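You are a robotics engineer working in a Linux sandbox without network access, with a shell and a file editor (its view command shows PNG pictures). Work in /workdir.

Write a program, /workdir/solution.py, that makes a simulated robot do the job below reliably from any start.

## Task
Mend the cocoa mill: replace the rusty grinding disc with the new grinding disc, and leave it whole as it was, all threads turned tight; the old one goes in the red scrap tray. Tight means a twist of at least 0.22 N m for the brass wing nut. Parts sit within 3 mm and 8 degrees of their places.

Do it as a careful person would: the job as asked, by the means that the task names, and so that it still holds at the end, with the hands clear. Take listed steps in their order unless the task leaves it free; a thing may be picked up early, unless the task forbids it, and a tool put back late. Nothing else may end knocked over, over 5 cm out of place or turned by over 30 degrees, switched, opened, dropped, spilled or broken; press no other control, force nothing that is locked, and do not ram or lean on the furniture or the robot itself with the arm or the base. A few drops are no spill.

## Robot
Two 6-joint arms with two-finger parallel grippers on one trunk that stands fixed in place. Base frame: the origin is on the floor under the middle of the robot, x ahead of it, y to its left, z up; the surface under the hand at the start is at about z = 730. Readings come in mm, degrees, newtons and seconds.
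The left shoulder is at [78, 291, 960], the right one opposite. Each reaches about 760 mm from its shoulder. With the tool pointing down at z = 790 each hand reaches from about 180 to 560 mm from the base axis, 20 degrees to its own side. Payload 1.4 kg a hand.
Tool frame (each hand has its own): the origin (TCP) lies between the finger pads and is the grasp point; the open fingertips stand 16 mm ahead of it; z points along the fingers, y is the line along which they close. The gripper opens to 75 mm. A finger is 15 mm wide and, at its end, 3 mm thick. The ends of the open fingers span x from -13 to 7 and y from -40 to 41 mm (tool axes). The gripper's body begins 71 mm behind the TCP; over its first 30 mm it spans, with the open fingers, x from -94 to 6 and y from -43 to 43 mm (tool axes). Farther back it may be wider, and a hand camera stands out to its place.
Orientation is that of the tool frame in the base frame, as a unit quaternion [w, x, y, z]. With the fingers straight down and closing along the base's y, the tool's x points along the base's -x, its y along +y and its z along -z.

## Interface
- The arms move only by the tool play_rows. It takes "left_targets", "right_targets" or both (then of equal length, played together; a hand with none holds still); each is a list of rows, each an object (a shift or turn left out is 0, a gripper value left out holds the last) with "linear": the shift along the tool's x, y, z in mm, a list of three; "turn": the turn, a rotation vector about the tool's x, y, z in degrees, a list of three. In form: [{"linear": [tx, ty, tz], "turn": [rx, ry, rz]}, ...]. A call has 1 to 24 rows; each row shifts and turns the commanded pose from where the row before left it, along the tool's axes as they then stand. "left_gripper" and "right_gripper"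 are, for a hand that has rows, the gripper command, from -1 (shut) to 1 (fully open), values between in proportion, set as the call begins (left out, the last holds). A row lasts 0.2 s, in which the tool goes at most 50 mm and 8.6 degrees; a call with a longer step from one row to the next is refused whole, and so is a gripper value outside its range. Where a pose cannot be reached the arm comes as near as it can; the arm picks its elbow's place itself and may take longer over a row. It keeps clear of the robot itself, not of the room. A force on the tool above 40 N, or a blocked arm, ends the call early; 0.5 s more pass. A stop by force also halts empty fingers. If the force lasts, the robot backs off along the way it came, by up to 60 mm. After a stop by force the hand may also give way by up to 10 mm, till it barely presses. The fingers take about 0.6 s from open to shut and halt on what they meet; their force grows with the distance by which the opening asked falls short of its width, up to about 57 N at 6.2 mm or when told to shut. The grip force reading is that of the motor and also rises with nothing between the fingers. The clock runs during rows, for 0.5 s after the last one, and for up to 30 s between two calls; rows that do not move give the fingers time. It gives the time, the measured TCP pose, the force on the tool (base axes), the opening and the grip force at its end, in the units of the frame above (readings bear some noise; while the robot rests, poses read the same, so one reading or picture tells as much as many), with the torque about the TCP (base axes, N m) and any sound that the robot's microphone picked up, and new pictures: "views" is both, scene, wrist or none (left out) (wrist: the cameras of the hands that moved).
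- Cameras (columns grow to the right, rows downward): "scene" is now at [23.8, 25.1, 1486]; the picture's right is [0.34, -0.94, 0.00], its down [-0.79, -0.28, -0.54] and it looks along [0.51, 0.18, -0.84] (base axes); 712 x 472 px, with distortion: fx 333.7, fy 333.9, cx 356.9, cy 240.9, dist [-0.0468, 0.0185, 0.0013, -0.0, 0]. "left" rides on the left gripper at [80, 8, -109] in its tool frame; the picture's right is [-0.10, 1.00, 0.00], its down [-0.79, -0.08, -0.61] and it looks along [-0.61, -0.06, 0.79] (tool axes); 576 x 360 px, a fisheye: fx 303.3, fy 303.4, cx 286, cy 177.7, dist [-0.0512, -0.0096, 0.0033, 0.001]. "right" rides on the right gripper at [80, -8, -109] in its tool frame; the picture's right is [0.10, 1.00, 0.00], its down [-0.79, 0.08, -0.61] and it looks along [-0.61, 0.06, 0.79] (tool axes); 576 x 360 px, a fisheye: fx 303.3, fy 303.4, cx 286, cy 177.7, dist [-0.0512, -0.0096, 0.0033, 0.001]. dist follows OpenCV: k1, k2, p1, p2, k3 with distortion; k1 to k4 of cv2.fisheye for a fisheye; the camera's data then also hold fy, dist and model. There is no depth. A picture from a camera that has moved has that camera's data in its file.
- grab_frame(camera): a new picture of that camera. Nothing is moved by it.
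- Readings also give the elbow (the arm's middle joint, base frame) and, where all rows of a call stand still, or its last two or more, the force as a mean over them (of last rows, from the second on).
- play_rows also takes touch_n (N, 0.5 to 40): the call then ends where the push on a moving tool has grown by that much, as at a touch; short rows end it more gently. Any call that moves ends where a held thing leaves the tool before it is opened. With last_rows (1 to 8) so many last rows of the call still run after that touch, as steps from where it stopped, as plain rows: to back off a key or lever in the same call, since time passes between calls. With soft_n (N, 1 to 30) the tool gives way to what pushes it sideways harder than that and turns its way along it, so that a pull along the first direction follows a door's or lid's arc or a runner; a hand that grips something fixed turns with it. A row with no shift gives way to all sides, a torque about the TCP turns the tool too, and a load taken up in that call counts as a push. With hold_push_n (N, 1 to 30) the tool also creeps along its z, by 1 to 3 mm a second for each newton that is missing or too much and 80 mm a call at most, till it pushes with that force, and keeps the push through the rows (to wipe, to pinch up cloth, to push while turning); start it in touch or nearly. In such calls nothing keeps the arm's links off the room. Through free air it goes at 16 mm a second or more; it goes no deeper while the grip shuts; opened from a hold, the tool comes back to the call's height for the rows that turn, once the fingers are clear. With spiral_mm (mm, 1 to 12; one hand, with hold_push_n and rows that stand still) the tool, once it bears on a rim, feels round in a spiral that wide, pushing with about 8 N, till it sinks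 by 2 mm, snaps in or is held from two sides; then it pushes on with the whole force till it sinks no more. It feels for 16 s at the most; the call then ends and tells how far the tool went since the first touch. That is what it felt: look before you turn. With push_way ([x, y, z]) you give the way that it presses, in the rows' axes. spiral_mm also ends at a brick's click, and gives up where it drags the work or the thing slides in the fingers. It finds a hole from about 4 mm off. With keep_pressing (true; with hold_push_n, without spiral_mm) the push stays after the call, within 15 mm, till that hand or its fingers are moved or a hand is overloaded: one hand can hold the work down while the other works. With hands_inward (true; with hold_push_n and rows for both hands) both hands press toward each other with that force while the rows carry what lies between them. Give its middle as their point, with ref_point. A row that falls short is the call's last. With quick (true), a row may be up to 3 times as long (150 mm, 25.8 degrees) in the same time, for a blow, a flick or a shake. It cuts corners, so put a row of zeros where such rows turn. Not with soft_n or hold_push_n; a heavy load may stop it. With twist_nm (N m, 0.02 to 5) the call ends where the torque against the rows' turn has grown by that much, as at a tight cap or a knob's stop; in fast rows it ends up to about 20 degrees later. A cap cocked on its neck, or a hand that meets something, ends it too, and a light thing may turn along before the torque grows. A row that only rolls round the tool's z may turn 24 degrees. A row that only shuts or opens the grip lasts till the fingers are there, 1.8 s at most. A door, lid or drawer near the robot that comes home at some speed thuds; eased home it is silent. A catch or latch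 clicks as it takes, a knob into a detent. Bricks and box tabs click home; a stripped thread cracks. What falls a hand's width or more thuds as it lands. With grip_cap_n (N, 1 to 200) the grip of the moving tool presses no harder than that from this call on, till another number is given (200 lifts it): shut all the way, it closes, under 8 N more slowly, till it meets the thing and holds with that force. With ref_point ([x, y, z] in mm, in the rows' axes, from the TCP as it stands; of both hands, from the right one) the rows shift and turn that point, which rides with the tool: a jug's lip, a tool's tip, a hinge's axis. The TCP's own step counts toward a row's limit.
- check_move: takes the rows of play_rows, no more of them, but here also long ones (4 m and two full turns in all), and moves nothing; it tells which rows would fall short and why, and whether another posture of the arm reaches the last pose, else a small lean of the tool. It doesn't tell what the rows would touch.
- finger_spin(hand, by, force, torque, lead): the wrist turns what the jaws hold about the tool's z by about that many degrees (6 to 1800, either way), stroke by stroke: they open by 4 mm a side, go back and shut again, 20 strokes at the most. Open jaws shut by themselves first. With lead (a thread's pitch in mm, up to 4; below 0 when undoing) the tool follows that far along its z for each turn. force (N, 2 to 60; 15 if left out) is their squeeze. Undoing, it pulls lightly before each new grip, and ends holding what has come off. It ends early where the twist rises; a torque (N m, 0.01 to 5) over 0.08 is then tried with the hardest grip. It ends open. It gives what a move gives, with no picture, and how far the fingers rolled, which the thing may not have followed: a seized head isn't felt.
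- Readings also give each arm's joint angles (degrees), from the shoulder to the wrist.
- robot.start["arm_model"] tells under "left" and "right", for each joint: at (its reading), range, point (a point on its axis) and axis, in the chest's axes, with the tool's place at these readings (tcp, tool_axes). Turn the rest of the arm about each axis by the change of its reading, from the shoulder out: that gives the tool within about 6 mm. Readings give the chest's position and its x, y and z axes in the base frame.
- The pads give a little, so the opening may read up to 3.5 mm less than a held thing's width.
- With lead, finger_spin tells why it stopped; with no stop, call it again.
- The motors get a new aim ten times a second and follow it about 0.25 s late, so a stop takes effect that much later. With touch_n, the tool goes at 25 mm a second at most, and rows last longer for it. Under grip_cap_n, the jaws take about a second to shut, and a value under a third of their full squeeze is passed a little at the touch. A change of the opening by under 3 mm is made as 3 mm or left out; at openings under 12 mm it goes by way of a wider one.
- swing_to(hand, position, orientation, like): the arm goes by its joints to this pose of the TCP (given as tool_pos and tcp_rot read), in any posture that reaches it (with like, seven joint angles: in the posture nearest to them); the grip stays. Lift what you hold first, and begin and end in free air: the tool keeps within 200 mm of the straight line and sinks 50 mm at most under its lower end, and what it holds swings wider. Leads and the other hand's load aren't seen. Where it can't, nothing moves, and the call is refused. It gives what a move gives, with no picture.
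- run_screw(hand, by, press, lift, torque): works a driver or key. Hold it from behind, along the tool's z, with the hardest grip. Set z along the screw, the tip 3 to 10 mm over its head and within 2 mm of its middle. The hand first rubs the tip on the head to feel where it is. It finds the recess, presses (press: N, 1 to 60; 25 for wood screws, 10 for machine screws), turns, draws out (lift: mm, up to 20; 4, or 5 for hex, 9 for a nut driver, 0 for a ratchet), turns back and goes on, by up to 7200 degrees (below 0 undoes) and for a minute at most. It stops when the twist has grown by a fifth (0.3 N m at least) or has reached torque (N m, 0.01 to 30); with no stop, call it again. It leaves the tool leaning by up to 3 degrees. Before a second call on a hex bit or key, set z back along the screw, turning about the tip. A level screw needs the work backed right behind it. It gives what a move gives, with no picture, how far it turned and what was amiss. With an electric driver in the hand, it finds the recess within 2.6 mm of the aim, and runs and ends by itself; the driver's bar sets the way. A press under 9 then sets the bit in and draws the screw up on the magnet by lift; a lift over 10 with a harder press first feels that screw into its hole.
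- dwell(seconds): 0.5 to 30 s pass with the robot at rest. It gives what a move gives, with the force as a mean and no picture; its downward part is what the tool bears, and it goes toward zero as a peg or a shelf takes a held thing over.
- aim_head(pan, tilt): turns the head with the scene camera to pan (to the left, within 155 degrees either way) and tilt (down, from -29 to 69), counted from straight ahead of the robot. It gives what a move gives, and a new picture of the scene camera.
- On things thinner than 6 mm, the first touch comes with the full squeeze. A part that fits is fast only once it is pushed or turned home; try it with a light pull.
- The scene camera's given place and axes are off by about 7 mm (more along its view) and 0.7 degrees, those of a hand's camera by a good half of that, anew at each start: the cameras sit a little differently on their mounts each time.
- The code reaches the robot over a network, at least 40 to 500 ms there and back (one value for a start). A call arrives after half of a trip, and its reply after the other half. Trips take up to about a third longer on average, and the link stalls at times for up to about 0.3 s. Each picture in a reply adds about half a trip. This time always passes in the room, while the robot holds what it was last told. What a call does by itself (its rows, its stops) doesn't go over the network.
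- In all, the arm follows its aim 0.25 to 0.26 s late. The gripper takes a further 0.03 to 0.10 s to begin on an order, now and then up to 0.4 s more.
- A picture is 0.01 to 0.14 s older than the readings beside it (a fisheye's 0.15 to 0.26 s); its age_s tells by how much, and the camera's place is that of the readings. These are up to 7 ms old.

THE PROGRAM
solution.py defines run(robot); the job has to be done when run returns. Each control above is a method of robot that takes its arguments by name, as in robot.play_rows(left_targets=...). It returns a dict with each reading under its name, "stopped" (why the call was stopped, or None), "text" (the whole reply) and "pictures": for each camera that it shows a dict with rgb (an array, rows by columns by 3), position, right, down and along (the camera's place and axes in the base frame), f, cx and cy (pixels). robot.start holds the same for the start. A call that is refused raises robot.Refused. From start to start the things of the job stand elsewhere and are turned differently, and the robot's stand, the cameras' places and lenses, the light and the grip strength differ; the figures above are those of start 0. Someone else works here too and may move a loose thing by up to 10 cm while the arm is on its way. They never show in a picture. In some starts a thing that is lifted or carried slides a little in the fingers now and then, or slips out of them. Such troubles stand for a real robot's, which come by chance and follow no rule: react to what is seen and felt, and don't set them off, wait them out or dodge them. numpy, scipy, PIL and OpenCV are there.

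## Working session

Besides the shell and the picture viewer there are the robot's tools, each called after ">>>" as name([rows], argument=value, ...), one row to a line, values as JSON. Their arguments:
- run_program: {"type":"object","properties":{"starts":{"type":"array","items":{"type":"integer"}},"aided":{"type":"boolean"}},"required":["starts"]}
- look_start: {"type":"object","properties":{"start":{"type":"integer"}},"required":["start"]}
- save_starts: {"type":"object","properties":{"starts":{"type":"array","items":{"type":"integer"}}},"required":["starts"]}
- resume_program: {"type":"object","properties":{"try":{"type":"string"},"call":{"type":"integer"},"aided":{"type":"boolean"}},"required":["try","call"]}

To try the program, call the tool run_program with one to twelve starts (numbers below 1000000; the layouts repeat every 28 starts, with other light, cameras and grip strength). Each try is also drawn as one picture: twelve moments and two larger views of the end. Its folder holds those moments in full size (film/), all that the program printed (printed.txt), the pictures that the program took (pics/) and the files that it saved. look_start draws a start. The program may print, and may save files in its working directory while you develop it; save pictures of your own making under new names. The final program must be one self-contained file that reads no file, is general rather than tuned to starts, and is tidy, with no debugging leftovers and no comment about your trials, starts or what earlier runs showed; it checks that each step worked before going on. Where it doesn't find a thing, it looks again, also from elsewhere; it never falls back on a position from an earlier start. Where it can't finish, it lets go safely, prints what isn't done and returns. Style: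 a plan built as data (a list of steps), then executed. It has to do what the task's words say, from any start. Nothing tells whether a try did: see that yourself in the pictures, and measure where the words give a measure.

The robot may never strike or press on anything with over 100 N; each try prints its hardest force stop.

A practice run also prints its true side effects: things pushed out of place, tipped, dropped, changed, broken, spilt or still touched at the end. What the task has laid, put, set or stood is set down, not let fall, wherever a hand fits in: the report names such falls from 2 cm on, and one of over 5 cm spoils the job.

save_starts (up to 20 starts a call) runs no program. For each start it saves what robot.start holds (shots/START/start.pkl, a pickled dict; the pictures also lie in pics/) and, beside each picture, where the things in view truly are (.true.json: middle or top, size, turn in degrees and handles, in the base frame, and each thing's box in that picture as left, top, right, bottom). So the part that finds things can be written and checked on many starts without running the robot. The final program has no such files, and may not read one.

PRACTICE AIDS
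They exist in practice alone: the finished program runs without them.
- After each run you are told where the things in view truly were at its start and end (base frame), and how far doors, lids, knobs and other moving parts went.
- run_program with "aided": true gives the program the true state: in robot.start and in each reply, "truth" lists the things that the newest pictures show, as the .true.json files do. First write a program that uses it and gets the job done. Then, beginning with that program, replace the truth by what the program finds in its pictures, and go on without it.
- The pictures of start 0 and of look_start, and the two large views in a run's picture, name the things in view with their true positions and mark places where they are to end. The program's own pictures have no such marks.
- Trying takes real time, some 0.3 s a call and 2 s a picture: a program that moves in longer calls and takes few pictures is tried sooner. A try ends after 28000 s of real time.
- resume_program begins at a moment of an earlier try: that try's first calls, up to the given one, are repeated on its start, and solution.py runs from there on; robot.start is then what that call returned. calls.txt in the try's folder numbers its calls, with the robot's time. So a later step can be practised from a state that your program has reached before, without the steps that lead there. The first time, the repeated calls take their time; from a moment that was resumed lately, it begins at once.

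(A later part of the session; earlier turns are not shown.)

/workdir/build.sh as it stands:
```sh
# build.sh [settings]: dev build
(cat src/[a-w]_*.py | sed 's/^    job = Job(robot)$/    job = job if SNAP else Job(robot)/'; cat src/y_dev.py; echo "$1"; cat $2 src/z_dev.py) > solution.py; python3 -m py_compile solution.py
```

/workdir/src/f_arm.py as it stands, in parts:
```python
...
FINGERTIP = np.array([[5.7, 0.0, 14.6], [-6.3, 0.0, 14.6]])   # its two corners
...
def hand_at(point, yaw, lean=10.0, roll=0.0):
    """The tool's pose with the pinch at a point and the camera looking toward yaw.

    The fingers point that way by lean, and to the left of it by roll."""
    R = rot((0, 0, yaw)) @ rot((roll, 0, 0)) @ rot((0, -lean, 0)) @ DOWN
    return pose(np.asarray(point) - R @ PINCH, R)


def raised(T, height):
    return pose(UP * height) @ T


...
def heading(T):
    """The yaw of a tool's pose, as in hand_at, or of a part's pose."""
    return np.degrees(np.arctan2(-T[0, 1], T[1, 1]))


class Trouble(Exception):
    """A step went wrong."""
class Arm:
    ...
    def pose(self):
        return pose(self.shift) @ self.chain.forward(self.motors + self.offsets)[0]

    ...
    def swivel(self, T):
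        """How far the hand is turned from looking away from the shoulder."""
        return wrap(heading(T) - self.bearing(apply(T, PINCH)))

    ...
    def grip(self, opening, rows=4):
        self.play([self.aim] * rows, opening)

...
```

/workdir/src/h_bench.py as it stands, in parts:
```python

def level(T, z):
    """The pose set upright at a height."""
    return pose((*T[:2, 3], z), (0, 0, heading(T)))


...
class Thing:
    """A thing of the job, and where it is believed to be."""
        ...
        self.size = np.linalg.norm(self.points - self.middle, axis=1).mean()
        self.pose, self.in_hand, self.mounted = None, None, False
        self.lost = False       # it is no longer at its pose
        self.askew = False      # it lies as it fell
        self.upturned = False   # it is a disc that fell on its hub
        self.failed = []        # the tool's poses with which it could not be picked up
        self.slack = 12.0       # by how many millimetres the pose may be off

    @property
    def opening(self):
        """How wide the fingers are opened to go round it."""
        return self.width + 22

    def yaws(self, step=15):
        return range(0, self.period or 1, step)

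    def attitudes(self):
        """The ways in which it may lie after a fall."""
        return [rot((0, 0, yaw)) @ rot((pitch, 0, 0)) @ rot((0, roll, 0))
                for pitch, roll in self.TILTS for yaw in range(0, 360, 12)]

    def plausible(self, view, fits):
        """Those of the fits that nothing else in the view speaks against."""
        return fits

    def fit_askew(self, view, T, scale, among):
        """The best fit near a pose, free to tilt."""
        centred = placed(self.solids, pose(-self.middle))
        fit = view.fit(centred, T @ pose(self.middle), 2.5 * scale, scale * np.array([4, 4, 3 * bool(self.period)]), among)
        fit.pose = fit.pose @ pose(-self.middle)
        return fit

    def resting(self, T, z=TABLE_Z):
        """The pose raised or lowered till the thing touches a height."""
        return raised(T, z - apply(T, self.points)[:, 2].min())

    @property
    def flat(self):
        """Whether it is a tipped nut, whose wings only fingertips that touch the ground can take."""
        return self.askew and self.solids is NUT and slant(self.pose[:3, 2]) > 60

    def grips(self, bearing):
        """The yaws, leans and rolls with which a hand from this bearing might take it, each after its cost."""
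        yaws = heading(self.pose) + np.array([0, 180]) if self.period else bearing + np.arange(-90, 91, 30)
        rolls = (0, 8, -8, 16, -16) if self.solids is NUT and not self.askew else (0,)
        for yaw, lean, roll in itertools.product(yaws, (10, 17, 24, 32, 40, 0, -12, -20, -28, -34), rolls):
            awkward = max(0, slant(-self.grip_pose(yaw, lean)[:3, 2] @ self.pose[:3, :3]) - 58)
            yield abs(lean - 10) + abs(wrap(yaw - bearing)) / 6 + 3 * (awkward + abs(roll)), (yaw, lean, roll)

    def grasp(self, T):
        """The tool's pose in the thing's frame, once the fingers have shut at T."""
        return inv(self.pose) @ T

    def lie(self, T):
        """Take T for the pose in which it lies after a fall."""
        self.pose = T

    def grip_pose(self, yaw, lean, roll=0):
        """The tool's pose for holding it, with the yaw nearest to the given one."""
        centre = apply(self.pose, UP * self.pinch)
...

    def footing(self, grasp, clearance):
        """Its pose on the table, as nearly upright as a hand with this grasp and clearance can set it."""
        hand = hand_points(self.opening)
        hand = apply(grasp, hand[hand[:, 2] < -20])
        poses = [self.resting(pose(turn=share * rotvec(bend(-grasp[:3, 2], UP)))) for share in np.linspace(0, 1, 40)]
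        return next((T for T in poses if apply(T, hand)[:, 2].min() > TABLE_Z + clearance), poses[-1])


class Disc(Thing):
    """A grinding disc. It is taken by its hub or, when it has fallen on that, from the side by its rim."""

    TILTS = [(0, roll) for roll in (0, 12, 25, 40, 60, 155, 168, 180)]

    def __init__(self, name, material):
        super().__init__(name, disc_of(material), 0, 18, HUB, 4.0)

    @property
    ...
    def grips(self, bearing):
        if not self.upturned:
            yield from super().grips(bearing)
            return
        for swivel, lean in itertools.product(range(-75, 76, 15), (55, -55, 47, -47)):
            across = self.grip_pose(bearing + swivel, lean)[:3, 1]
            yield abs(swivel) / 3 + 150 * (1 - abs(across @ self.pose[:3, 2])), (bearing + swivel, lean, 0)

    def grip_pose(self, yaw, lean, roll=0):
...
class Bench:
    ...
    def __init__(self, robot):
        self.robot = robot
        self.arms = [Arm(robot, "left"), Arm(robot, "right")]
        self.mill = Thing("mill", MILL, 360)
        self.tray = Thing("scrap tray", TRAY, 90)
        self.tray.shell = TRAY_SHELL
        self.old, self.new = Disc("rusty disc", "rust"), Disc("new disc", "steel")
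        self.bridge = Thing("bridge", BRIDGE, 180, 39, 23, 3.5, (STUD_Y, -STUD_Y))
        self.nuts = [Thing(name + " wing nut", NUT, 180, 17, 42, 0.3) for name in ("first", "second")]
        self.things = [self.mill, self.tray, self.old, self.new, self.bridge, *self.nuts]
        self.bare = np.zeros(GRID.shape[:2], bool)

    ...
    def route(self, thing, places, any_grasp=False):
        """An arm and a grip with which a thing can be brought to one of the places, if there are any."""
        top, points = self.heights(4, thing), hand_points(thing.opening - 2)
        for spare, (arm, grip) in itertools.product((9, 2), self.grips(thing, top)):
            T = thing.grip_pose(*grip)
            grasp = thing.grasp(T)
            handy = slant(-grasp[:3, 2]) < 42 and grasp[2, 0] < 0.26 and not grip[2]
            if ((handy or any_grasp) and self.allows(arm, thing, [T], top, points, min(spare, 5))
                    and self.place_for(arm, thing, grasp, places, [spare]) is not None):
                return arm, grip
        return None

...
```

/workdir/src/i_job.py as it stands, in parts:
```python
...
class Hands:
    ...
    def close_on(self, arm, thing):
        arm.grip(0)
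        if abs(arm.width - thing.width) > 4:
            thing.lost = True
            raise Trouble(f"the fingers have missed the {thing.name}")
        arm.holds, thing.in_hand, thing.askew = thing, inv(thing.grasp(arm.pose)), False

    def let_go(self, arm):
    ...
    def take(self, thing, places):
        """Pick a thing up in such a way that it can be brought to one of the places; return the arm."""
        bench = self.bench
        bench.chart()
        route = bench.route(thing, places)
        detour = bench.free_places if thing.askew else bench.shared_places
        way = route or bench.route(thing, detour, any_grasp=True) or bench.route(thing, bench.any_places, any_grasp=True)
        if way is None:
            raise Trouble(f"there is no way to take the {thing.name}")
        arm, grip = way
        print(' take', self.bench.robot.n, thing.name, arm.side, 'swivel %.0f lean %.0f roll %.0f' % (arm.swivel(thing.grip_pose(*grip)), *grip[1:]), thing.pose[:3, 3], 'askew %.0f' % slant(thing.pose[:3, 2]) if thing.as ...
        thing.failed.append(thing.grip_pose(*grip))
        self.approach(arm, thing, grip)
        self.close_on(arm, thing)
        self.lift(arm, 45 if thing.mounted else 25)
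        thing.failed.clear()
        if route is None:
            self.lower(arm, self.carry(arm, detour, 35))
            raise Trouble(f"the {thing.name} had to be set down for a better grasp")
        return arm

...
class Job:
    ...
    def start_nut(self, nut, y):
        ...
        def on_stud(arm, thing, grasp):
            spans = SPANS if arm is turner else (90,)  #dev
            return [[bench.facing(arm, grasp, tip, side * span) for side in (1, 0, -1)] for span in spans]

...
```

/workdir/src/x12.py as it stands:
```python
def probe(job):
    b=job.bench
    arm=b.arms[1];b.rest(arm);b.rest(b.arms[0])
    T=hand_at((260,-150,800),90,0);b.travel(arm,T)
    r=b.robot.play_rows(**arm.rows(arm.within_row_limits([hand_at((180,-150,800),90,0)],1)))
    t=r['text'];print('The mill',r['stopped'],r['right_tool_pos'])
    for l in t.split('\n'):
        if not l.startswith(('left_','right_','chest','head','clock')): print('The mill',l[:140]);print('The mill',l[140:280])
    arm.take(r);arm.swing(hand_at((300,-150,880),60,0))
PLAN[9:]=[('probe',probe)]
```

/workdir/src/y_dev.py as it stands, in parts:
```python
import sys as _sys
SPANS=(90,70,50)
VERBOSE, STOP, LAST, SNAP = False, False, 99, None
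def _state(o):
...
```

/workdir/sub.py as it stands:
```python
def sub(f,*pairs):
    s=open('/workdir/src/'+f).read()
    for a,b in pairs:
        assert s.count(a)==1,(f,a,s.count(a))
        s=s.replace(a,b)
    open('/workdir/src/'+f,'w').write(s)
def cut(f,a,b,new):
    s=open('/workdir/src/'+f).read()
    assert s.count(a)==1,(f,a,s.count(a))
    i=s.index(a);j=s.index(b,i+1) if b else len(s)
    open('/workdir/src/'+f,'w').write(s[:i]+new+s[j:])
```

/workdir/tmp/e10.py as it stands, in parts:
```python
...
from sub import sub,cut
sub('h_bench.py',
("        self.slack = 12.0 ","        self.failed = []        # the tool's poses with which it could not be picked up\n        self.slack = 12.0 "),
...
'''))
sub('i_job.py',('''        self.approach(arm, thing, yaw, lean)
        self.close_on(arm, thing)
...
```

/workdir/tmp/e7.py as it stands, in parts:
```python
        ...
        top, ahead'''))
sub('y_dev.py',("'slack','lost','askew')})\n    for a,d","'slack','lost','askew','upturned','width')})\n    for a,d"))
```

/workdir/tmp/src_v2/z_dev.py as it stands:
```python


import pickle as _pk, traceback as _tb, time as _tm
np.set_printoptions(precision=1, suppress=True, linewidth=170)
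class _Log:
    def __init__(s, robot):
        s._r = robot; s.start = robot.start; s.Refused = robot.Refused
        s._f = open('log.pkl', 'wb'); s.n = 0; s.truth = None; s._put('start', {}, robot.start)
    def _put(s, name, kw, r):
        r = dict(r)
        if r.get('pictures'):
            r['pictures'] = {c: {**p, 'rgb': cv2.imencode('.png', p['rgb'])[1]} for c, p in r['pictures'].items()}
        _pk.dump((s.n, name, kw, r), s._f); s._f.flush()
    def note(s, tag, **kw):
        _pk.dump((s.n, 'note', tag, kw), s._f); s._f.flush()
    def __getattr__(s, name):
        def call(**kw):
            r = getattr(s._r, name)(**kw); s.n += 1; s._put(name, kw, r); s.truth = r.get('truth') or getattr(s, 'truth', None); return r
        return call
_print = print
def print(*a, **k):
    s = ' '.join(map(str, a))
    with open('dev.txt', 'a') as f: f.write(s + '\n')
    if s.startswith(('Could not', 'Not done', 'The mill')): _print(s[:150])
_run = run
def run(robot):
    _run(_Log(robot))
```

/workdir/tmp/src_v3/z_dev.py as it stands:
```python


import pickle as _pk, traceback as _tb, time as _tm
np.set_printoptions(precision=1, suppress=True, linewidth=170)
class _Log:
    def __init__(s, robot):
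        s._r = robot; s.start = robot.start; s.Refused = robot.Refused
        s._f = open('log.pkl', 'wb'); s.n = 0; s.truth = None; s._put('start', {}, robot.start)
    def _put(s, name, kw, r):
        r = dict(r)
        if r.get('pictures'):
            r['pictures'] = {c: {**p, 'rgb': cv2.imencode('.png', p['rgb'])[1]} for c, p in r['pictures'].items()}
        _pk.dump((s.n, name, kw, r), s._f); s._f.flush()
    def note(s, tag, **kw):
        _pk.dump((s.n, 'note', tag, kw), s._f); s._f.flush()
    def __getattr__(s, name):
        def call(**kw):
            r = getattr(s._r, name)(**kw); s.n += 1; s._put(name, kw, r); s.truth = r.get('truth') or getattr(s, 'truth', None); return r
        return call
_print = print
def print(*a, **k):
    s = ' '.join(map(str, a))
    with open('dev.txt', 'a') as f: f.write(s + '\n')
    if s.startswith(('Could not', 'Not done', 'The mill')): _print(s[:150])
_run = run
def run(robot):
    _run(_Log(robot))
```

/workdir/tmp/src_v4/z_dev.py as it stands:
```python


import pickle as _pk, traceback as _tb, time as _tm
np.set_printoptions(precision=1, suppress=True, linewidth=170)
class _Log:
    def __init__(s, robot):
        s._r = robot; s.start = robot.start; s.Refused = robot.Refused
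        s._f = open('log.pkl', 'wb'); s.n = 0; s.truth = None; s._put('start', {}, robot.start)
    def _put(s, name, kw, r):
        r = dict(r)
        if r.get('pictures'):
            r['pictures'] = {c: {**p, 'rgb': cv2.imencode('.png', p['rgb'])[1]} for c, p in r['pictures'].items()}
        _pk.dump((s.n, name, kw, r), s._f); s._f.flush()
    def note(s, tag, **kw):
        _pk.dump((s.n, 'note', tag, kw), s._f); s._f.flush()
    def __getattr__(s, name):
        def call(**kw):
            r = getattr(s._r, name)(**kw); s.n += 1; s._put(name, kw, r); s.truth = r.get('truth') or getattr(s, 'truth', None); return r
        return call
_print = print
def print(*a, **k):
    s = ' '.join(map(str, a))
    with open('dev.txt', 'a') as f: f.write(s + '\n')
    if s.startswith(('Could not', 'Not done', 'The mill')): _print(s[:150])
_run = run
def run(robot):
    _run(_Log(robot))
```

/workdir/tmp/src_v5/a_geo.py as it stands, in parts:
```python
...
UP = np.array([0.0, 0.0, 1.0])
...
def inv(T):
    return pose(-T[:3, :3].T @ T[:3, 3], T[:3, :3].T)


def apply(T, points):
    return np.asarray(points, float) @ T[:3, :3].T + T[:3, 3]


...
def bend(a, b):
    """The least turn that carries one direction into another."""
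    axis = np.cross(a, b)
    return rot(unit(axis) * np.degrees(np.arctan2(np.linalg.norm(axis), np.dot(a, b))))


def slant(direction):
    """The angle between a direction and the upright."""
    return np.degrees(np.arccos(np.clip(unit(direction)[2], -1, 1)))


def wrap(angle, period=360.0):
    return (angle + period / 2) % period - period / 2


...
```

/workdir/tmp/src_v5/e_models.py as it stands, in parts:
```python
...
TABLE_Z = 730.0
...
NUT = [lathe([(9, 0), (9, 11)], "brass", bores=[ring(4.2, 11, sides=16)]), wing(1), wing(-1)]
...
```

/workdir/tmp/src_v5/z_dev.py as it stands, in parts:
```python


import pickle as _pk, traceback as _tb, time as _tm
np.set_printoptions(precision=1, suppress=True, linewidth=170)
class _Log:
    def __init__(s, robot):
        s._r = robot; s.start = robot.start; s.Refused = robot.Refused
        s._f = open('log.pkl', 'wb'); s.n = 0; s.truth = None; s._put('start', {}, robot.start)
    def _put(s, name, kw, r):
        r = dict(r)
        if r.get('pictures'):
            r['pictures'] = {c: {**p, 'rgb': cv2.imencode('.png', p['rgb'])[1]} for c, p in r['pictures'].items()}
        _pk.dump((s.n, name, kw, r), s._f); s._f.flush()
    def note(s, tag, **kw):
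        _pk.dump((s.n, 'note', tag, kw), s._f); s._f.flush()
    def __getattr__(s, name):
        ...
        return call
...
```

>>> resume_program(try="031_start22", call=686, aided=true)

```text
start 22: the program ran to its end; ended at 1544 s after 212 calls; force stops 0; side effects: none; picture: runs/034_start22/film.png
truly, at the start (base frame, mm): new grinding disc middle [532.0, -217.0, 742.0], turned 143.0 degrees; mill bridge middle [390.0, -89.0, 819.0], turned -90.0 degrees; brass wing nut middle [390.0, -25.0, 830.0], turned -90.0 degrees; brass wing nut middle [390.0, -153.0, 830.0], turned -90.0 degrees; rusty grinding disc middle [390.0, -89.0, 788.0], turned -90.0 degrees; red scrap tray top [390.0, 86.0, 734.0], turned -90.0 degrees; red scrap tray middle [390.0, 86.0, 741.0], turned -90.0 degrees; quince paste middle [290.0, -319.0, 739.0], turned 174.0 degrees; amaranth bar middle [430.0, -329.0, 739.0], turned -173.0 degrees; pink gift box left inner wall middle [320.0, -396.0, 731.0], turned to 0.0 degrees (shut 90.0, open 0.0); pink gift box left wall top middle [320.0, -424.0, 731.0], turned to 0.0 degrees (shut 90.0, open 0.0); pink gift box left outer wall middle [320.0, -452.0, 731.0], turned to -0.0 degrees (shut 90.0, open 0.0); pink gift box left front ear middle [242.0, -457.0, 731.0], turned to -0.0 degrees (shut 90.0, open 0.0); pink gift box left back ear middle [398.0, -457.0, 731.0], turned to 0.0 degrees (shut 90.0, open 0.0); pink gift box left lid wing middle [480.0, -467.0, 731.0], turned to 0.0 degrees (shut 90.0, open 0.0)
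truly, at the end (base frame, mm): new grinding disc middle [390.0, -89.0, 788.0], turned -177.0 degrees; mill bridge middle [390.0, -88.0, 819.0], turned -90.0 degrees; brass wing nut middle [390.0, -25.0, 830.0], turned -87.0 degrees; brass wing nut middle [208.0, -5.0, 741.0], turned -13.0 degrees; rusty grinding disc middle [390.0, 87.0, 746.0], turned -74.0 degrees; red scrap tray top [390.0, 86.0, 734.0], turned -90.0 degrees; pink gift box left front ear middle [242.0, -457.0, 731.0], turned to -0.0 degrees (shut 90.0, open 0.0); pink gift box left inner wall middle [320.0, -396.0, 731.0], turned to 0.0 degrees (shut 90.0, open 0.0); pink gift box left wall top middle [320.0, -424.0, 731.0], turned to 0.0 degrees (shut 90.0, open 0.0); quince paste middle [290.0, -319.0, 739.0], turned 174.0 degrees; pink gift box left outer wall middle [320.0, -452.0, 731.0], turned to -0.0 degrees (shut 90.0, open 0.0); pink gift box left back ear middle [398.0, -457.0, 731.0], turned to 0.0 degrees (shut 90.0, open 0.0); pink gift box front wall middle [241.0, -564.0, 731.0], turned to 0.0 degrees (shut 90.0, open 0.0); pink gift box middle [320.0, -564.0, 731.0], turned -90.0 degrees; amaranth bar middle [430.0, -329.0, 739.0], turned -173.0 degrees; pink gift box back wall middle [399.0, -564.0, 731.0], turned to -0.0 degrees (shut 90.0, open 0.0)
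truly, parts that move: pink gift box left inner wall turns from 90 (shut) to 0 (open) degrees: 0 at the start, 0 to 0 on the way, 0 at the end; pink gift box left wall top turns from 90 (shut) to 0 (open) degrees: 0 at the start, 0 to 0 on the way, 0 at the end; pink gift box left outer wall turns from 90 (shut) to 0 (open) degrees: -0 at the start, -0 to -0 on the way, -0 at the end; pink gift box left front ear turns from 90 (shut) to 0 (open) degrees: -0 at the start, -0 to -0 on the way, -0 at the end; pink gift box left back ear turns from 90 (shut) to 0 (open) degrees: 0 at the start, 0 to 0 on the way, 0 at the end; pink gift box left lid wing turns from 90 (shut) to 0 (open) degrees: 0 at the start, 0 to 0 on the way, 0 at the end; pink gift box front wall turns from 90 (shut) to 0 (open) degrees: 0 at the start, 0 to 0 on the way, 0 at the end; pink gift box back wall turns from 90 (shut) to 0 (open) degrees: -0 at the start, -0 to -0 on the way, -0 at the end
Could not screw on the second wing nut: the second wing nut has been moved
Could not screw on the second wing nut: there is no way to take the second wing nut
Could not screw on the second wing nut: there is no way to take the second wing nut
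Could not screw on the second wing nut: there is no way to take the second wing nut
Could not screw on the second wing nut: there is no way to take the second wing nut
Could not screw on the second wing nut: there is no way to take the second wing nut
Could not screw on the second wing nut: there is no way to take the second wing nut
Could not screw on the second wing nut: there is no way to take the second wing nut
Could not screw on the second wing nut: there is no way to take the second wing nut
Could not screw on the second wing nut: there is no way to take the second wing nut
Not done: screw on the second wing nut; probe
```

```bash
cd /workdir && cut -c1-170 runs/034_start22/dev.txt
```

```text
== step 8 screw on the second wing nut call 686
 take 693 second wing nut right swivel 21 lean 10 roll 0 [269.1 -49.6 730. ] 
  spot second wing nut 0.82 0.80 [202.5   5.3 730.3]
Could not screw on the second wing nut: the second wing nut has been moved
   at call 697
  review scrap tray 0.88
  review rusty disc 0.73
  review second wing nut 0.72
Could not screw on the second wing nut: there is no way to take the second wing nut
   at call 722
  review scrap tray 0.88
  review rusty disc 0.73
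  review second wing nut 0.72
Could not screw on the second wing nut: there is no way to take the second wing nut
   at call 744
  review scrap tray 0.88
  review rusty disc 0.73
  review second wing nut 0.72
Could not screw on the second wing nut: there is no way to take the second wing nut
   at call 766
  review scrap tray 0.88
  review rusty disc 0.73
  review second wing nut 0.72
Could not screw on the second wing nut: there is no way to take the second wing nut
   at call 788
  review scrap tray 0.88
  review rusty disc 0.73
  review second wing nut 0.72
Could not screw on the second wing nut: there is no way to take the second wing nut
   at call 810
  review scrap tray 0.88
  review rusty disc 0.72
  review second wing nut 0.72
Could not screw on the second wing nut: there is no way to take the second wing nut
   at call 832
  review scrap tray 0.88
  review rusty disc 0.73
  review second wing nut 0.72
Could not screw on the second wing nut: there is no way to take the second wing nut
   at call 854
  review scrap tray 0.88
  review rusty disc 0.72
  review second wing nut 0.72
Could not screw on the second wing nut: there is no way to take the second wing nut
   at call 876
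  review scrap tray 0.88
  review rusty disc 0.73
  review second wing nut 0.72
Could not screw on the second wing nut: there is no way to take the second wing nut
   at call 898
Not done: screw on the second wing nut; probe
```

```bash
cd /workdir && python3 - <<'E'
from sub import *
cut('h_bench.py','''    @property
    def flat(self):''','    def footing(self','''    @property
    def flat(self):
        """Whether it lies so that only fingertips that touch the ground can take it."""
        return False

    def lie(self, T):
        """Take T for the pose in which it lies after a fall."""
        self.pose = T

    def grips(self, bearing):
        """The arguments of grip_pose with which a hand from this bearing might take it, each after its cost."""
        yaws = heading(self.pose) + np.array([0, 180]) if self.period else bearing + np.arange(-90, 91, 30)
        for yaw, lean in itertools.product(yaws, LEANS):
            awkward = max(0, slant(-self.grip_pose(yaw, lean)[:3, 2] @ self.pose[:3, :3]) - 58)
            yield abs(lean - 10) + abs(wrap(yaw - bearing)) / 6 + 3 * awkward, (yaw, lean)

    def grip_pose(self, yaw, lean, roll=0):
        """The tool's pose for holding it, with the yaw nearest to the given one."""
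        centre = apply(self.pose, UP * self.pinch)
        if self.period:
            yaw += wrap(heading(self.pose) - yaw, 180)
        T = hand_at(centre + UP * (max(0, lean - 17) / 12 + abs(roll) / 6), yaw, lean, roll)
        if not self.askew:
            return T
        across, axis = T[:3, 1], self.pose[:3, 2]
        if not self.flat:
            line = self.pose[:3, 1] * (self.pose[:3, 1] @ across) if self.period else across - axis * (axis @ across)
            T = pose(centre, bend(across, line)) @ pose(-centre) @ T
        tip = min(apply(T, FINGERTIP), key=lambda corner: corner[2])
        ground = max(TABLE_Z, apply(self.pose, self.points)[:, 2].min()) + 2.5
        return pose((*centre[:2], ground) - tip) @ T if self.flat else raised(T, max(0, ground - tip[2]))

    def grasp(self, T):
        """The tool's pose in the thing's frame, once the fingers have shut at T."""
        return inv(self.pose) @ T

    def width_in(self, grasp):
        return self.width

    def handy(self, grasp):
        """Whether it can be fitted from this grasp, and not merely be set down."""
        return slant(-grasp[:3, 2]) < 42 and grasp[2, 0] < 0.26

''')
sub('h_bench.py',
('''def level(T, z):''','''LEANS = (10, 17, 24, 32, 40, 0, -12, -20, -28, -34)


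def level(T, z):'''),
('''class Disc(Thing):''','''class Nut(Thing):
    """A wing nut. It is taken by the wing tips or, where the hand has no room for that, by its hub."""

    def __init__(self, name):
        super().__init__(name, NUT, 180, 17, 42, 0.3)

    @property
    def flat(self):
        return self.askew and slant(self.pose[:3, 2]) > 60

    def grips(self, bearing):
        yield from super().grips(bearing)
        if not self.askew:
            for side, lean, roll in itertools.product(range(4), LEANS, (0, 12, -12)):
                yaw = heading(self.pose) + 90 * side
                if roll or side % 2:
                    cost = 30 + abs(lean - 10) + abs(wrap(yaw - bearing)) / 6 + 2 * abs(roll)
                    yield cost, (yaw, lean, roll, side % 2)

    def grip_pose(self, yaw, lean, roll=0, by_hub=False):
        if not by_hub:
            return super().grip_pose(yaw, lean, roll)
        yaw += wrap(heading(self.pose) + 90 - yaw, 180)
        return hand_at(apply(self.pose, UP * (12.5 + abs(roll) / 4)), yaw, lean, roll)

    def width_in(self, grasp):
        return 18 if abs(grasp[0, 1]) > 0.8 else self.width

    def handy(self, grasp):
        return super().handy(grasp) and (self.flat or abs(grasp[1, 1]) > 0.99)


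class Disc(Thing):'''),
(", (bearing + swivel, lean, 0)\n",", (bearing + swivel, lean)\n"),
('''[Thing(name + " wing nut", NUT, 180, 17, 42, 0.3) for name in ("first", "second")]''','''[Nut("first wing nut"), Nut("second wing nut")]'''),
('''            handy = slant(-grasp[:3, 2]) < 42 and grasp[2, 0] < 0.26 and not grip[2]
            if ((handy or any_grasp) and''','''            if ((any_grasp or thing.handy(grasp)) and'''))
sub('i_job.py',
('''        if abs(arm.width - thing.width) > 4:
            thing.lost = True
            raise Trouble(f"the fingers have missed the {thing.name}")
        arm.holds, thing.in_hand, thing.askew = thing, inv(thing.grasp(arm.pose)), False
''','''        grasp = thing.grasp(arm.pose)
        if abs(arm.width - thing.width_in(grasp)) > 4:
            thing.lost = True
            raise Trouble(f"the fingers have missed the {thing.name}")
        arm.holds, thing.in_hand, thing.askew = thing, inv(grasp), False
'''),
("            if abs(arm.width - thing.width) > 4:\n                self.let_go","            if abs(arm.width - thing.width_in(inv(thing.in_hand))) > 4:\n                self.let_go"),
("'swivel %.0f lean %.0f roll %.0f' % (arm.swivel(thing.grip_pose(*grip)), *grip[1:])","'swivel %.0f' % arm.swivel(thing.grip_pose(*grip)), grip[1:]"))
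E
sh res.sh 31 22 686 "STOP=False;SPANS=(50,)" src/x12.py
```

```text
031_start22
```

>>> resume_program(try="031_start22", call=686, aided=true)

```text
start 22: the program ran to its end; ended at 1982 s after 256 calls; force stops 0; side effects: none; picture: runs/035_start22/film.png
truly, at the start (base frame, mm): new grinding disc middle [532.0, -217.0, 742.0], turned 143.0 degrees; mill bridge middle [390.0, -89.0, 819.0], turned -90.0 degrees; brass wing nut middle [390.0, -25.0, 830.0], turned -90.0 degrees; brass wing nut middle [390.0, -153.0, 830.0], turned -90.0 degrees; rusty grinding disc middle [390.0, -89.0, 788.0], turned -90.0 degrees; red scrap tray top [390.0, 86.0, 734.0], turned -90.0 degrees; red scrap tray middle [390.0, 86.0, 741.0], turned -90.0 degrees; quince paste middle [290.0, -319.0, 739.0], turned 174.0 degrees; amaranth bar middle [430.0, -329.0, 739.0], turned -173.0 degrees; pink gift box left inner wall middle [320.0, -396.0, 731.0], turned to 0.0 degrees (shut 90.0, open 0.0); pink gift box left wall top middle [320.0, -424.0, 731.0], turned to 0.0 degrees (shut 90.0, open 0.0); pink gift box left outer wall middle [320.0, -452.0, 731.0], turned to -0.0 degrees (shut 90.0, open 0.0); pink gift box left front ear middle [242.0, -457.0, 731.0], turned to -0.0 degrees (shut 90.0, open 0.0); pink gift box left back ear middle [398.0, -457.0, 731.0], turned to 0.0 degrees (shut 90.0, open 0.0); pink gift box left lid wing middle [480.0, -467.0, 731.0], turned to 0.0 degrees (shut 90.0, open 0.0)
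truly, at the end (base frame, mm): new grinding disc middle [390.0, -89.0, 788.0], turned -177.0 degrees; mill bridge middle [390.0, -88.0, 819.0], turned -90.0 degrees; brass wing nut middle [390.0, -25.0, 830.0], turned -87.0 degrees; brass wing nut middle [390.0, -153.0, 830.0], turned -151.0 degrees; rusty grinding disc middle [390.0, 87.0, 746.0], turned -74.0 degrees; red scrap tray top [390.0, 86.0, 734.0], turned -90.0 degrees; quince paste middle [290.0, -319.0, 739.0], turned 174.0 degrees; amaranth bar middle [430.0, -329.0, 739.0], turned -173.0 degrees; pink gift box left inner wall middle [320.0, -396.0, 731.0], turned to 0.0 degrees (shut 90.0, open 0.0); red scrap tray middle [390.0, 86.0, 741.0], turned -90.0 degrees; pink gift box left wall top middle [320.0, -424.0, 731.0], turned to 0.0 degrees (shut 90.0, open 0.0); pink gift box left outer wall middle [320.0, -452.0, 731.0], turned to -0.0 degrees (shut 90.0, open 0.0); pink gift box left front ear middle [242.0, -457.0, 731.0], turned to -0.0 degrees (shut 90.0, open 0.0); pink gift box left back ear middle [398.0, -457.0, 731.0], turned to 0.0 degrees (shut 90.0, open 0.0); pink gift box left lid wing middle [480.0, -467.0, 731.0], turned to 0.0 degrees (shut 90.0, open 0.0); pink gift box middle [320.0, -564.0, 731.0], turned -90.0 degrees
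truly, parts that move: pink gift box left inner wall turns from 90 (shut) to 0 (open) degrees: 0 at the start, 0 to 0 on the way, 0 at the end; pink gift box left wall top turns from 90 (shut) to 0 (open) degrees: 0 at the start, 0 to 0 on the way, 0 at the end; pink gift box left outer wall turns from 90 (shut) to 0 (open) degrees: -0 at the start, -0 to -0 on the way, -0 at the end; pink gift box left front ear turns from 90 (shut) to 0 (open) degrees: -0 at the start, -0 to -0 on the way, -0 at the end; pink gift box left back ear turns from 90 (shut) to 0 (open) degrees: 0 at the start, 0 to 0 on the way, 0 at the end; pink gift box left lid wing turns from 90 (shut) to 0 (open) degrees: 0 at the start, 0 to 0 on the way, 0 at the end; pink gift box front wall turns from 90 (shut) to 0 (open) degrees: 0 at the start, 0 to 0 on the way, 0 at the end; pink gift box back wall turns from 90 (shut) to 0 (open) degrees: -0 at the start, -0 to -0 on the way, -0 at the end
Could not screw on the second wing nut: the second wing nut has been moved
Could not screw on the second wing nut: the second wing nut had to be set down for a better grasp
The mill None [221.8, -156.2, 806.0]
The mill right hand out of reach, approached as far as the arm can: row 2 (row 2: the arm would meet the robot's body; short by 43.0 mm and 1.0 degre
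The mill es)
The mill right joints allow a turn about the tool's z of: [170.0, 0.0]
The mill 
The mill is mended.
```

```bash
cd /workdir && grep -v review runs/035_start22/dev.txt | cut -c1-170 | head -50
```

```text
== step 8 screw on the second wing nut call 686
 take 693 second wing nut right swivel 21 (10,) [269.1 -49.6 730. ] 
  spot second wing nut 0.83 0.81 [202.6   5.2 730.4]
Could not screw on the second wing nut: the second wing nut has been moved
   at call 697
 take 706 second wing nut left swivel 52 (-20, 0, 1) [202.8   5.3 730. ] 
 lowered second wing nut [-0.2 -0.8 -0.3] [-0.2 -0.7  1.7] tilt 0 lean 18
Could not screw on the second wing nut: the second wing nut had to be set down for a better grasp
   at call 734
 take 743 second wing nut right swivel 103 (0,) [283.2  -7.  730. ] 
  769 offered [  0.9 -64.8  97.2] tilt [0.9 0.1] yaw -105.2 F [-0.4  0.6  7.3] Tz 0.08
  pull 772 foot 94.8 rise 1.6
  turning 777 right 10 0
  stop 924 -0.16 stopped in row 11 (right hand): the torque grew by the amount asked; t
  twist 0.24 at -80.8
  twist 0.29 at -82.1
  twist 0.33 at -83.4
  twist 0.37 at -84.9
The second wing nut bears a twist of 0.33 N m.
== step 9 probe call 935
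The mill None [221.8, -156.2, 806.0]
The mill right hand out of reach, approached as far as the arm can: row 2 (row 2: the arm would meet the robot's body; short by 43.0 mm and 1.0 degre
The mill es)
The mill right joints allow a turn about the tool's z of: [170.0, 0.0]
The mill 
The mill is mended.
```

```bash
cd /workdir && python3 - <<'E'
from sub import *
sub('i_job.py',("spans = SPANS if arm is turner else (90,)  #dev","spans = (90, 70, 50) if arm is turner else (90,)"))
sub('y_dev.py',("SPANS=(90,70,50)\n",""))
E
sh res.sh 31 24 377 "LAST=7"
```

```text
031_start24
```

>>> resume_program(try="031_start24", call=377, aided=true)

```text
start 24: the program ran to its end; ended at 1007 s after 114 calls; force stops 0; side effects: none; picture: runs/036_start24/film.png
truly, at the start (base frame, mm): new grinding disc middle [579.0, -94.0, 742.0], turned 97.0 degrees; mill bridge middle [440.0, 61.0, 819.0], turned -90.0 degrees; brass wing nut middle [440.0, 125.0, 830.0], turned -90.0 degrees; brass wing nut middle [440.0, -3.0, 830.0], turned -90.0 degrees; rusty grinding disc middle [440.0, 61.0, 788.0], turned -90.0 degrees; red scrap tray top [440.0, 236.0, 734.0], turned -90.0 degrees; pink gift box front wall middle [291.0, -414.0, 731.0], turned to 0.0 degrees (shut 90.0, open 0.0); red scrap tray middle [440.0, 236.0, 741.0], turned -90.0 degrees; pink gift box middle [370.0, -414.0, 731.0], turned -90.0 degrees; pink gift box right front ear middle [292.0, -521.0, 731.0], turned to -0.0 degrees (shut 90.0, open 0.0); pink gift box left front ear middle [292.0, -307.0, 731.0], turned to -0.0 degrees (shut 90.0, open 0.0); pink gift box right outer wall middle [370.0, -526.0, 731.0], turned to -0.0 degrees (shut 90.0, open 0.0); pink gift box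 left outer wall middle [370.0, -302.0, 731.0], turned to -0.0 degrees (shut 90.0, open 0.0); pink gift box right wall top middle [370.0, -554.0, 731.0], turned to 0.0 degrees (shut 90.0, open 0.0); pink gift box back wall middle [450.0, -414.0, 731.0], turned to -0.0 degrees (shut 90.0, open 0.0); pink gift box left wall top middle [370.0, -274.0, 731.0], turned to 0.0 degrees (shut 90.0, open 0.0)
truly, at the end (base frame, mm): new grinding disc middle [440.0, 61.0, 788.0], turned 94.0 degrees; mill bridge middle [439.0, 60.0, 819.0], turned -90.0 degrees; brass wing nut middle [324.0, 55.0, 741.0], turned -110.0 degrees; brass wing nut middle [338.0, -51.0, 741.0], turned 113.0 degrees; rusty grinding disc middle [440.0, 234.0, 746.0], turned -68.0 degrees; red scrap tray top [440.0, 236.0, 734.0], turned -90.0 degrees; red scrap tray middle [440.0, 236.0, 741.0], turned -90.0 degrees; pink gift box front wall middle [291.0, -414.0, 731.0], turned to 0.0 degrees (shut 90.0, open 0.0); pink gift box left front ear middle [292.0, -307.0, 731.0], turned to -0.0 degrees (shut 90.0, open 0.0); pink gift box middle [370.0, -414.0, 731.0], turned -90.0 degrees; pink gift box right front ear middle [292.0, -521.0, 731.0], turned to -0.0 degrees (shut 90.0, open 0.0); pink gift box left outer wall middle [370.0, -302.0, 731.0], turned to -0.0 degrees (shut 90.0, open 0.0); amaranth bar middle [480.0, -179.0, 739.0], turned -173.0 degrees; quince paste middle [340.0, -169.0, 739.0], turned 174.0 degrees; pink gift box right outer wall middle [370.0, -526.0, 731.0], turned to -0.0 degrees (shut 90.0, open 0.0); pink gift box left wall top middle [370.0, -274.0, 731.0], turned to 0.0 degrees (shut 90.0, open 0.0)
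truly, parts that move: pink gift box front wall turns from 90 (shut) to 0 (open) degrees: 0 at the start, 0 to 0 on the way, 0 at the end; pink gift box right front ear turns from 90 (shut) to 0 (open) degrees: -0 at the start, -0 to -0 on the way, -0 at the end; pink gift box left front ear turns from 90 (shut) to 0 (open) degrees: -0 at the start, -0 to -0 on the way, -0 at the end; pink gift box right outer wall turns from 90 (shut) to 0 (open) degrees: -0 at the start, -0 to -0 on the way, -0 at the end; pink gift box left outer wall turns from 90 (shut) to 0 (open) degrees: -0 at the start, -0 to -0 on the way, -0 at the end; pink gift box right wall top turns from 90 (shut) to 0 (open) degrees: 0 at the start, 0 to 0 on the way, 0 at the end; pink gift box back wall turns from 90 (shut) to 0 (open) degrees: -0 at the start, -0 to -0 on the way, -0 at the end; pink gift box left wall top turns from 90 (shut) to 0 (open) degrees: 0 at the start, 0 to 0 on the way, 0 at the end
```

```bash
cd /workdir && grep -v review runs/036_start24/dev.txt | cut -c1-170 | head -30; sh build.sh
```

```text
== step 5 put the new disc on the spindle call 377
 take 384 new disc right swivel 0 (24,) [585.8 -95.7 730. ] 
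  417 offered [-0.1  0.1 58. ] tilt [ 0.2 -0.2] yaw 71.5 F [0.7 0.8 1.8] Tz -0.04
  439 turned [ 0.4  0.  46.6] tilt [0.4 0.1] yaw -4.4 F [-3.  -3.2  0.5] Tz 0.14
  442 home [ 0.3 -0.1 46.3] tilt [0.2 0.3] yaw -4.6 F [2.4 0.2 9.3] Tz 0.07
== step 6 put the bridge back call 446
 take 453 bridge left swivel 22 (10,) [328.9 189.4 730. ] 
  481 offered [ 0.1 -0.7 89.6] tilt [ 0.1 -0.3] yaw -0.0 F [0.9 0.4 0.2] Tz -0.03
  487 home [-0.1 -0.8 65.5] tilt [0.1 0.8] yaw 0.2 F [ 2.5 -0.7  7.9] Tz -0.02
== step 7 screw on the first wing nut call 491
```

>>> run_program(starts=[27,14], aided=true)

```text
start 27: the program ran to its end; ended at 2598 s after 1087 calls; force stops 0; side effects: none; picture: runs/037_start27/film.png
truly, at the start (base frame, mm): new grinding disc middle [399.0, -168.0, 742.0], turned -53.0 degrees; mill bridge middle [490.0, -39.0, 819.0], turned -90.0 degrees; brass wing nut middle [490.0, 25.0, 830.0], turned -90.0 degrees; brass wing nut middle [490.0, -103.0, 830.0], turned -90.0 degrees; rusty grinding disc middle [490.0, -39.0, 788.0], turned -90.0 degrees; red scrap tray top [490.0, 136.0, 734.0], turned -90.0 degrees; quince paste middle [390.0, -269.0, 739.0], turned 174.0 degrees; red scrap tray middle [490.0, 136.0, 741.0], turned -90.0 degrees; pink gift box left inner wall middle [420.0, -346.0, 731.0], turned to 0.0 degrees (shut 90.0, open 0.0); amaranth bar middle [530.0, -279.0, 739.0], turned -173.0 degrees; pink gift box left wall top middle [420.0, -374.0, 731.0], turned to 0.0 degrees (shut 90.0, open 0.0); pink gift box left front ear middle [342.0, -407.0, 731.0], turned to -0.0 degrees (shut 90.0, open 0.0); pink gift box left outer wall middle [420.0, -402.0, 731.0], turned to -0.0 degrees (shut 90.0, open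 0.0); pink gift box left back ear middle [498.0, -407.0, 731.0], turned to 0.0 degrees (shut 90.0, open 0.0)
truly, at the end (base frame, mm): new grinding disc middle [490.0, -39.0, 788.0], turned 3.0 degrees; mill bridge middle [490.0, -40.0, 819.0], turned -90.0 degrees; brass wing nut middle [490.0, 25.0, 830.0], turned -28.0 degrees; brass wing nut middle [490.0, -103.0, 830.0], turned 43.0 degrees; rusty grinding disc middle [492.0, 130.0, 746.0], turned -76.0 degrees; red scrap tray top [490.0, 136.0, 734.0], turned -90.0 degrees; pink gift box left front ear middle [342.0, -407.0, 731.0], turned to -0.0 degrees (shut 90.0, open 0.0); pink gift box front wall middle [341.0, -514.0, 731.0], turned to 0.0 degrees (shut 90.0, open 0.0); pink gift box left outer wall middle [420.0, -402.0, 731.0], turned to -0.0 degrees (shut 90.0, open 0.0); pink gift box left wall top middle [420.0, -374.0, 731.0], turned to 0.0 degrees (shut 90.0, open 0.0); pink gift box left inner wall middle [420.0, -346.0, 731.0], turned to 0.0 degrees (shut 90.0, open 0.0); quince paste middle [390.0, -269.0, 739.0], turned 174.0 degrees; pink gift box middle [420.0, -514.0, 731.0], turned -90.0 degrees; pink gift box right front ear middle [342.0, -621.0, 731.0], turned to -0.0 degrees (shut 90.0, open 0.0); pink gift box left back ear middle [498.0, -407.0, 731.0], turned to 0.0 degrees (shut 90.0, open 0.0); pink gift box back wall middle [499.0, -514.0, 731.0], turned to -0.0 degrees (shut 90.0, open 0.0)
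truly, parts that move: pink gift box left inner wall turns from 90 (shut) to 0 (open) degrees: 0 at the start, 0 to 0 on the way, 0 at the end; pink gift box left wall top turns from 90 (shut) to 0 (open) degrees: 0 at the start, 0 to 0 on the way, 0 at the end; pink gift box left front ear turns from 90 (shut) to 0 (open) degrees: -0 at the start, -0 to -0 on the way, -0 at the end; pink gift box left outer wall turns from 90 (shut) to 0 (open) degrees: -0 at the start, -0 to -0 on the way, -0 at the end; pink gift box left back ear turns from 90 (shut) to 0 (open) degrees: 0 at the start, 0 to 0 on the way, 0 at the end; pink gift box front wall turns from 90 (shut) to 0 (open) degrees: 0 at the start, 0 to 0 on the way, 0 at the end; pink gift box right front ear turns from 90 (shut) to 0 (open) degrees: -0 at the start, -0 to -0 on the way, -0 at the end; pink gift box back wall turns from 90 (shut) to 0 (open) degrees: -0 at the start, -0 to -0 on the way, -0 at the end
Could not take off the second wing nut: the hand is far from where it should be
The mill is mended.

start 14: the program ran to its end; ended at 1891 s after 927 calls; force stops 0; side effects: none; picture: runs/037_start14/film.png
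truly, at the start (base frame, mm): new grinding disc middle [619.0, -280.0, 742.0], turned -6.0 degrees; mill bridge middle [490.0, -139.0, 819.0], turned -90.0 degrees; brass wing nut middle [490.0, -75.0, 830.0], turned -90.0 degrees; brass wing nut middle [490.0, -203.0, 830.0], turned -90.0 degrees; rusty grinding disc middle [490.0, -139.0, 788.0], turned -90.0 degrees; red scrap tray top [490.0, 36.0, 734.0], turned -90.0 degrees; quince paste middle [390.0, -369.0, 739.0], turned 174.0 degrees; red scrap tray middle [490.0, 36.0, 741.0], turned -90.0 degrees; pink gift box left inner wall middle [420.0, -446.0, 731.0], turned to 0.0 degrees (shut 90.0, open 0.0); amaranth bar middle [530.0, -379.0, 739.0], turned -173.0 degrees; pink gift box left wall top middle [420.0, -474.0, 731.0], turned to 0.0 degrees (shut 90.0, open 0.0); pink gift box left front ear middle [342.0, -507.0, 731.0], turned to -0.0 degrees (shut 90.0, open 0.0); pink gift box left outer wall middle [420.0, -502.0, 731.0], turned to -0.0 degrees (shut 90.0, open 0.0); pink gift box left back ear middle [498.0, -507.0, 731.0], turned to 0.0 degrees (shut 90.0, open 0.0)
truly, at the end (base frame, mm): new grinding disc middle [490.0, -140.0, 788.0], turned 1.0 degrees; mill bridge middle [489.0, -139.0, 819.0], turned -90.0 degrees; brass wing nut middle [490.0, -75.0, 830.0], turned -94.0 degrees; brass wing nut middle [490.0, -203.0, 830.0], turned 59.0 degrees; rusty grinding disc middle [492.0, 42.0, 746.0], turned -72.0 degrees; red scrap tray top [490.0, 36.0, 734.0], turned -90.0 degrees; quince paste middle [390.0, -369.0, 739.0], turned 174.0 degrees; pink gift box left front ear middle [342.0, -507.0, 731.0], turned to -0.0 degrees (shut 90.0, open 0.0); pink gift box left inner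 wall middle [420.0, -446.0, 731.0], turned to 0.0 degrees (shut 90.0, open 0.0); pink gift box left wall top middle [420.0, -474.0, 731.0], turned to 0.0 degrees (shut 90.0, open 0.0); pink gift box left outer wall middle [420.0, -502.0, 731.0], turned to -0.0 degrees (shut 90.0, open 0.0); pink gift box front wall middle [341.0, -614.0, 731.0], turned to 0.0 degrees (shut 90.0, open 0.0); pink gift box left back ear middle [498.0, -507.0, 731.0], turned to 0.0 degrees (shut 90.0, open 0.0); pink gift box middle [420.0, -614.0, 731.0], turned -90.0 degrees; amaranth bar middle [530.0, -379.0, 739.0], turned -173.0 degrees; pink gift box back wall middle [499.0, -614.0, 731.0], turned to -0.0 degrees (shut 90.0, open 0.0)
truly, parts that move: pink gift box left inner wall turns from 90 (shut) to 0 (open) degrees: 0 at the start, 0 to 0 on the way, 0 at the end; pink gift box left wall top turns from 90 (shut) to 0 (open) degrees: 0 at the start, 0 to 0 on the way, 0 at the end; pink gift box left front ear turns from 90 (shut) to 0 (open) degrees: -0 at the start, -0 to -0 on the way, -0 at the end; pink gift box left outer wall turns from 90 (shut) to 0 (open) degrees: -0 at the start, -0 to -0 on the way, -0 at the end; pink gift box left back ear turns from 90 (shut) to 0 (open) degrees: 0 at the start, 0 to 0 on the way, 0 at the end; pink gift box front wall turns from 90 (shut) to 0 (open) degrees: 0 at the start, 0 to 0 on the way, 0 at the end; pink gift box back wall turns from 90 (shut) to 0 (open) degrees: -0 at the start, -0 to -0 on the way, -0 at the end; pink gift box left lid wing turns from 90 (shut) to 0 (open) degrees: 0 at the start, 0 to 0 on the way, 0 at the end
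Could not take off the second wing nut: the hand is far from where it should be
The mill is mended.
```

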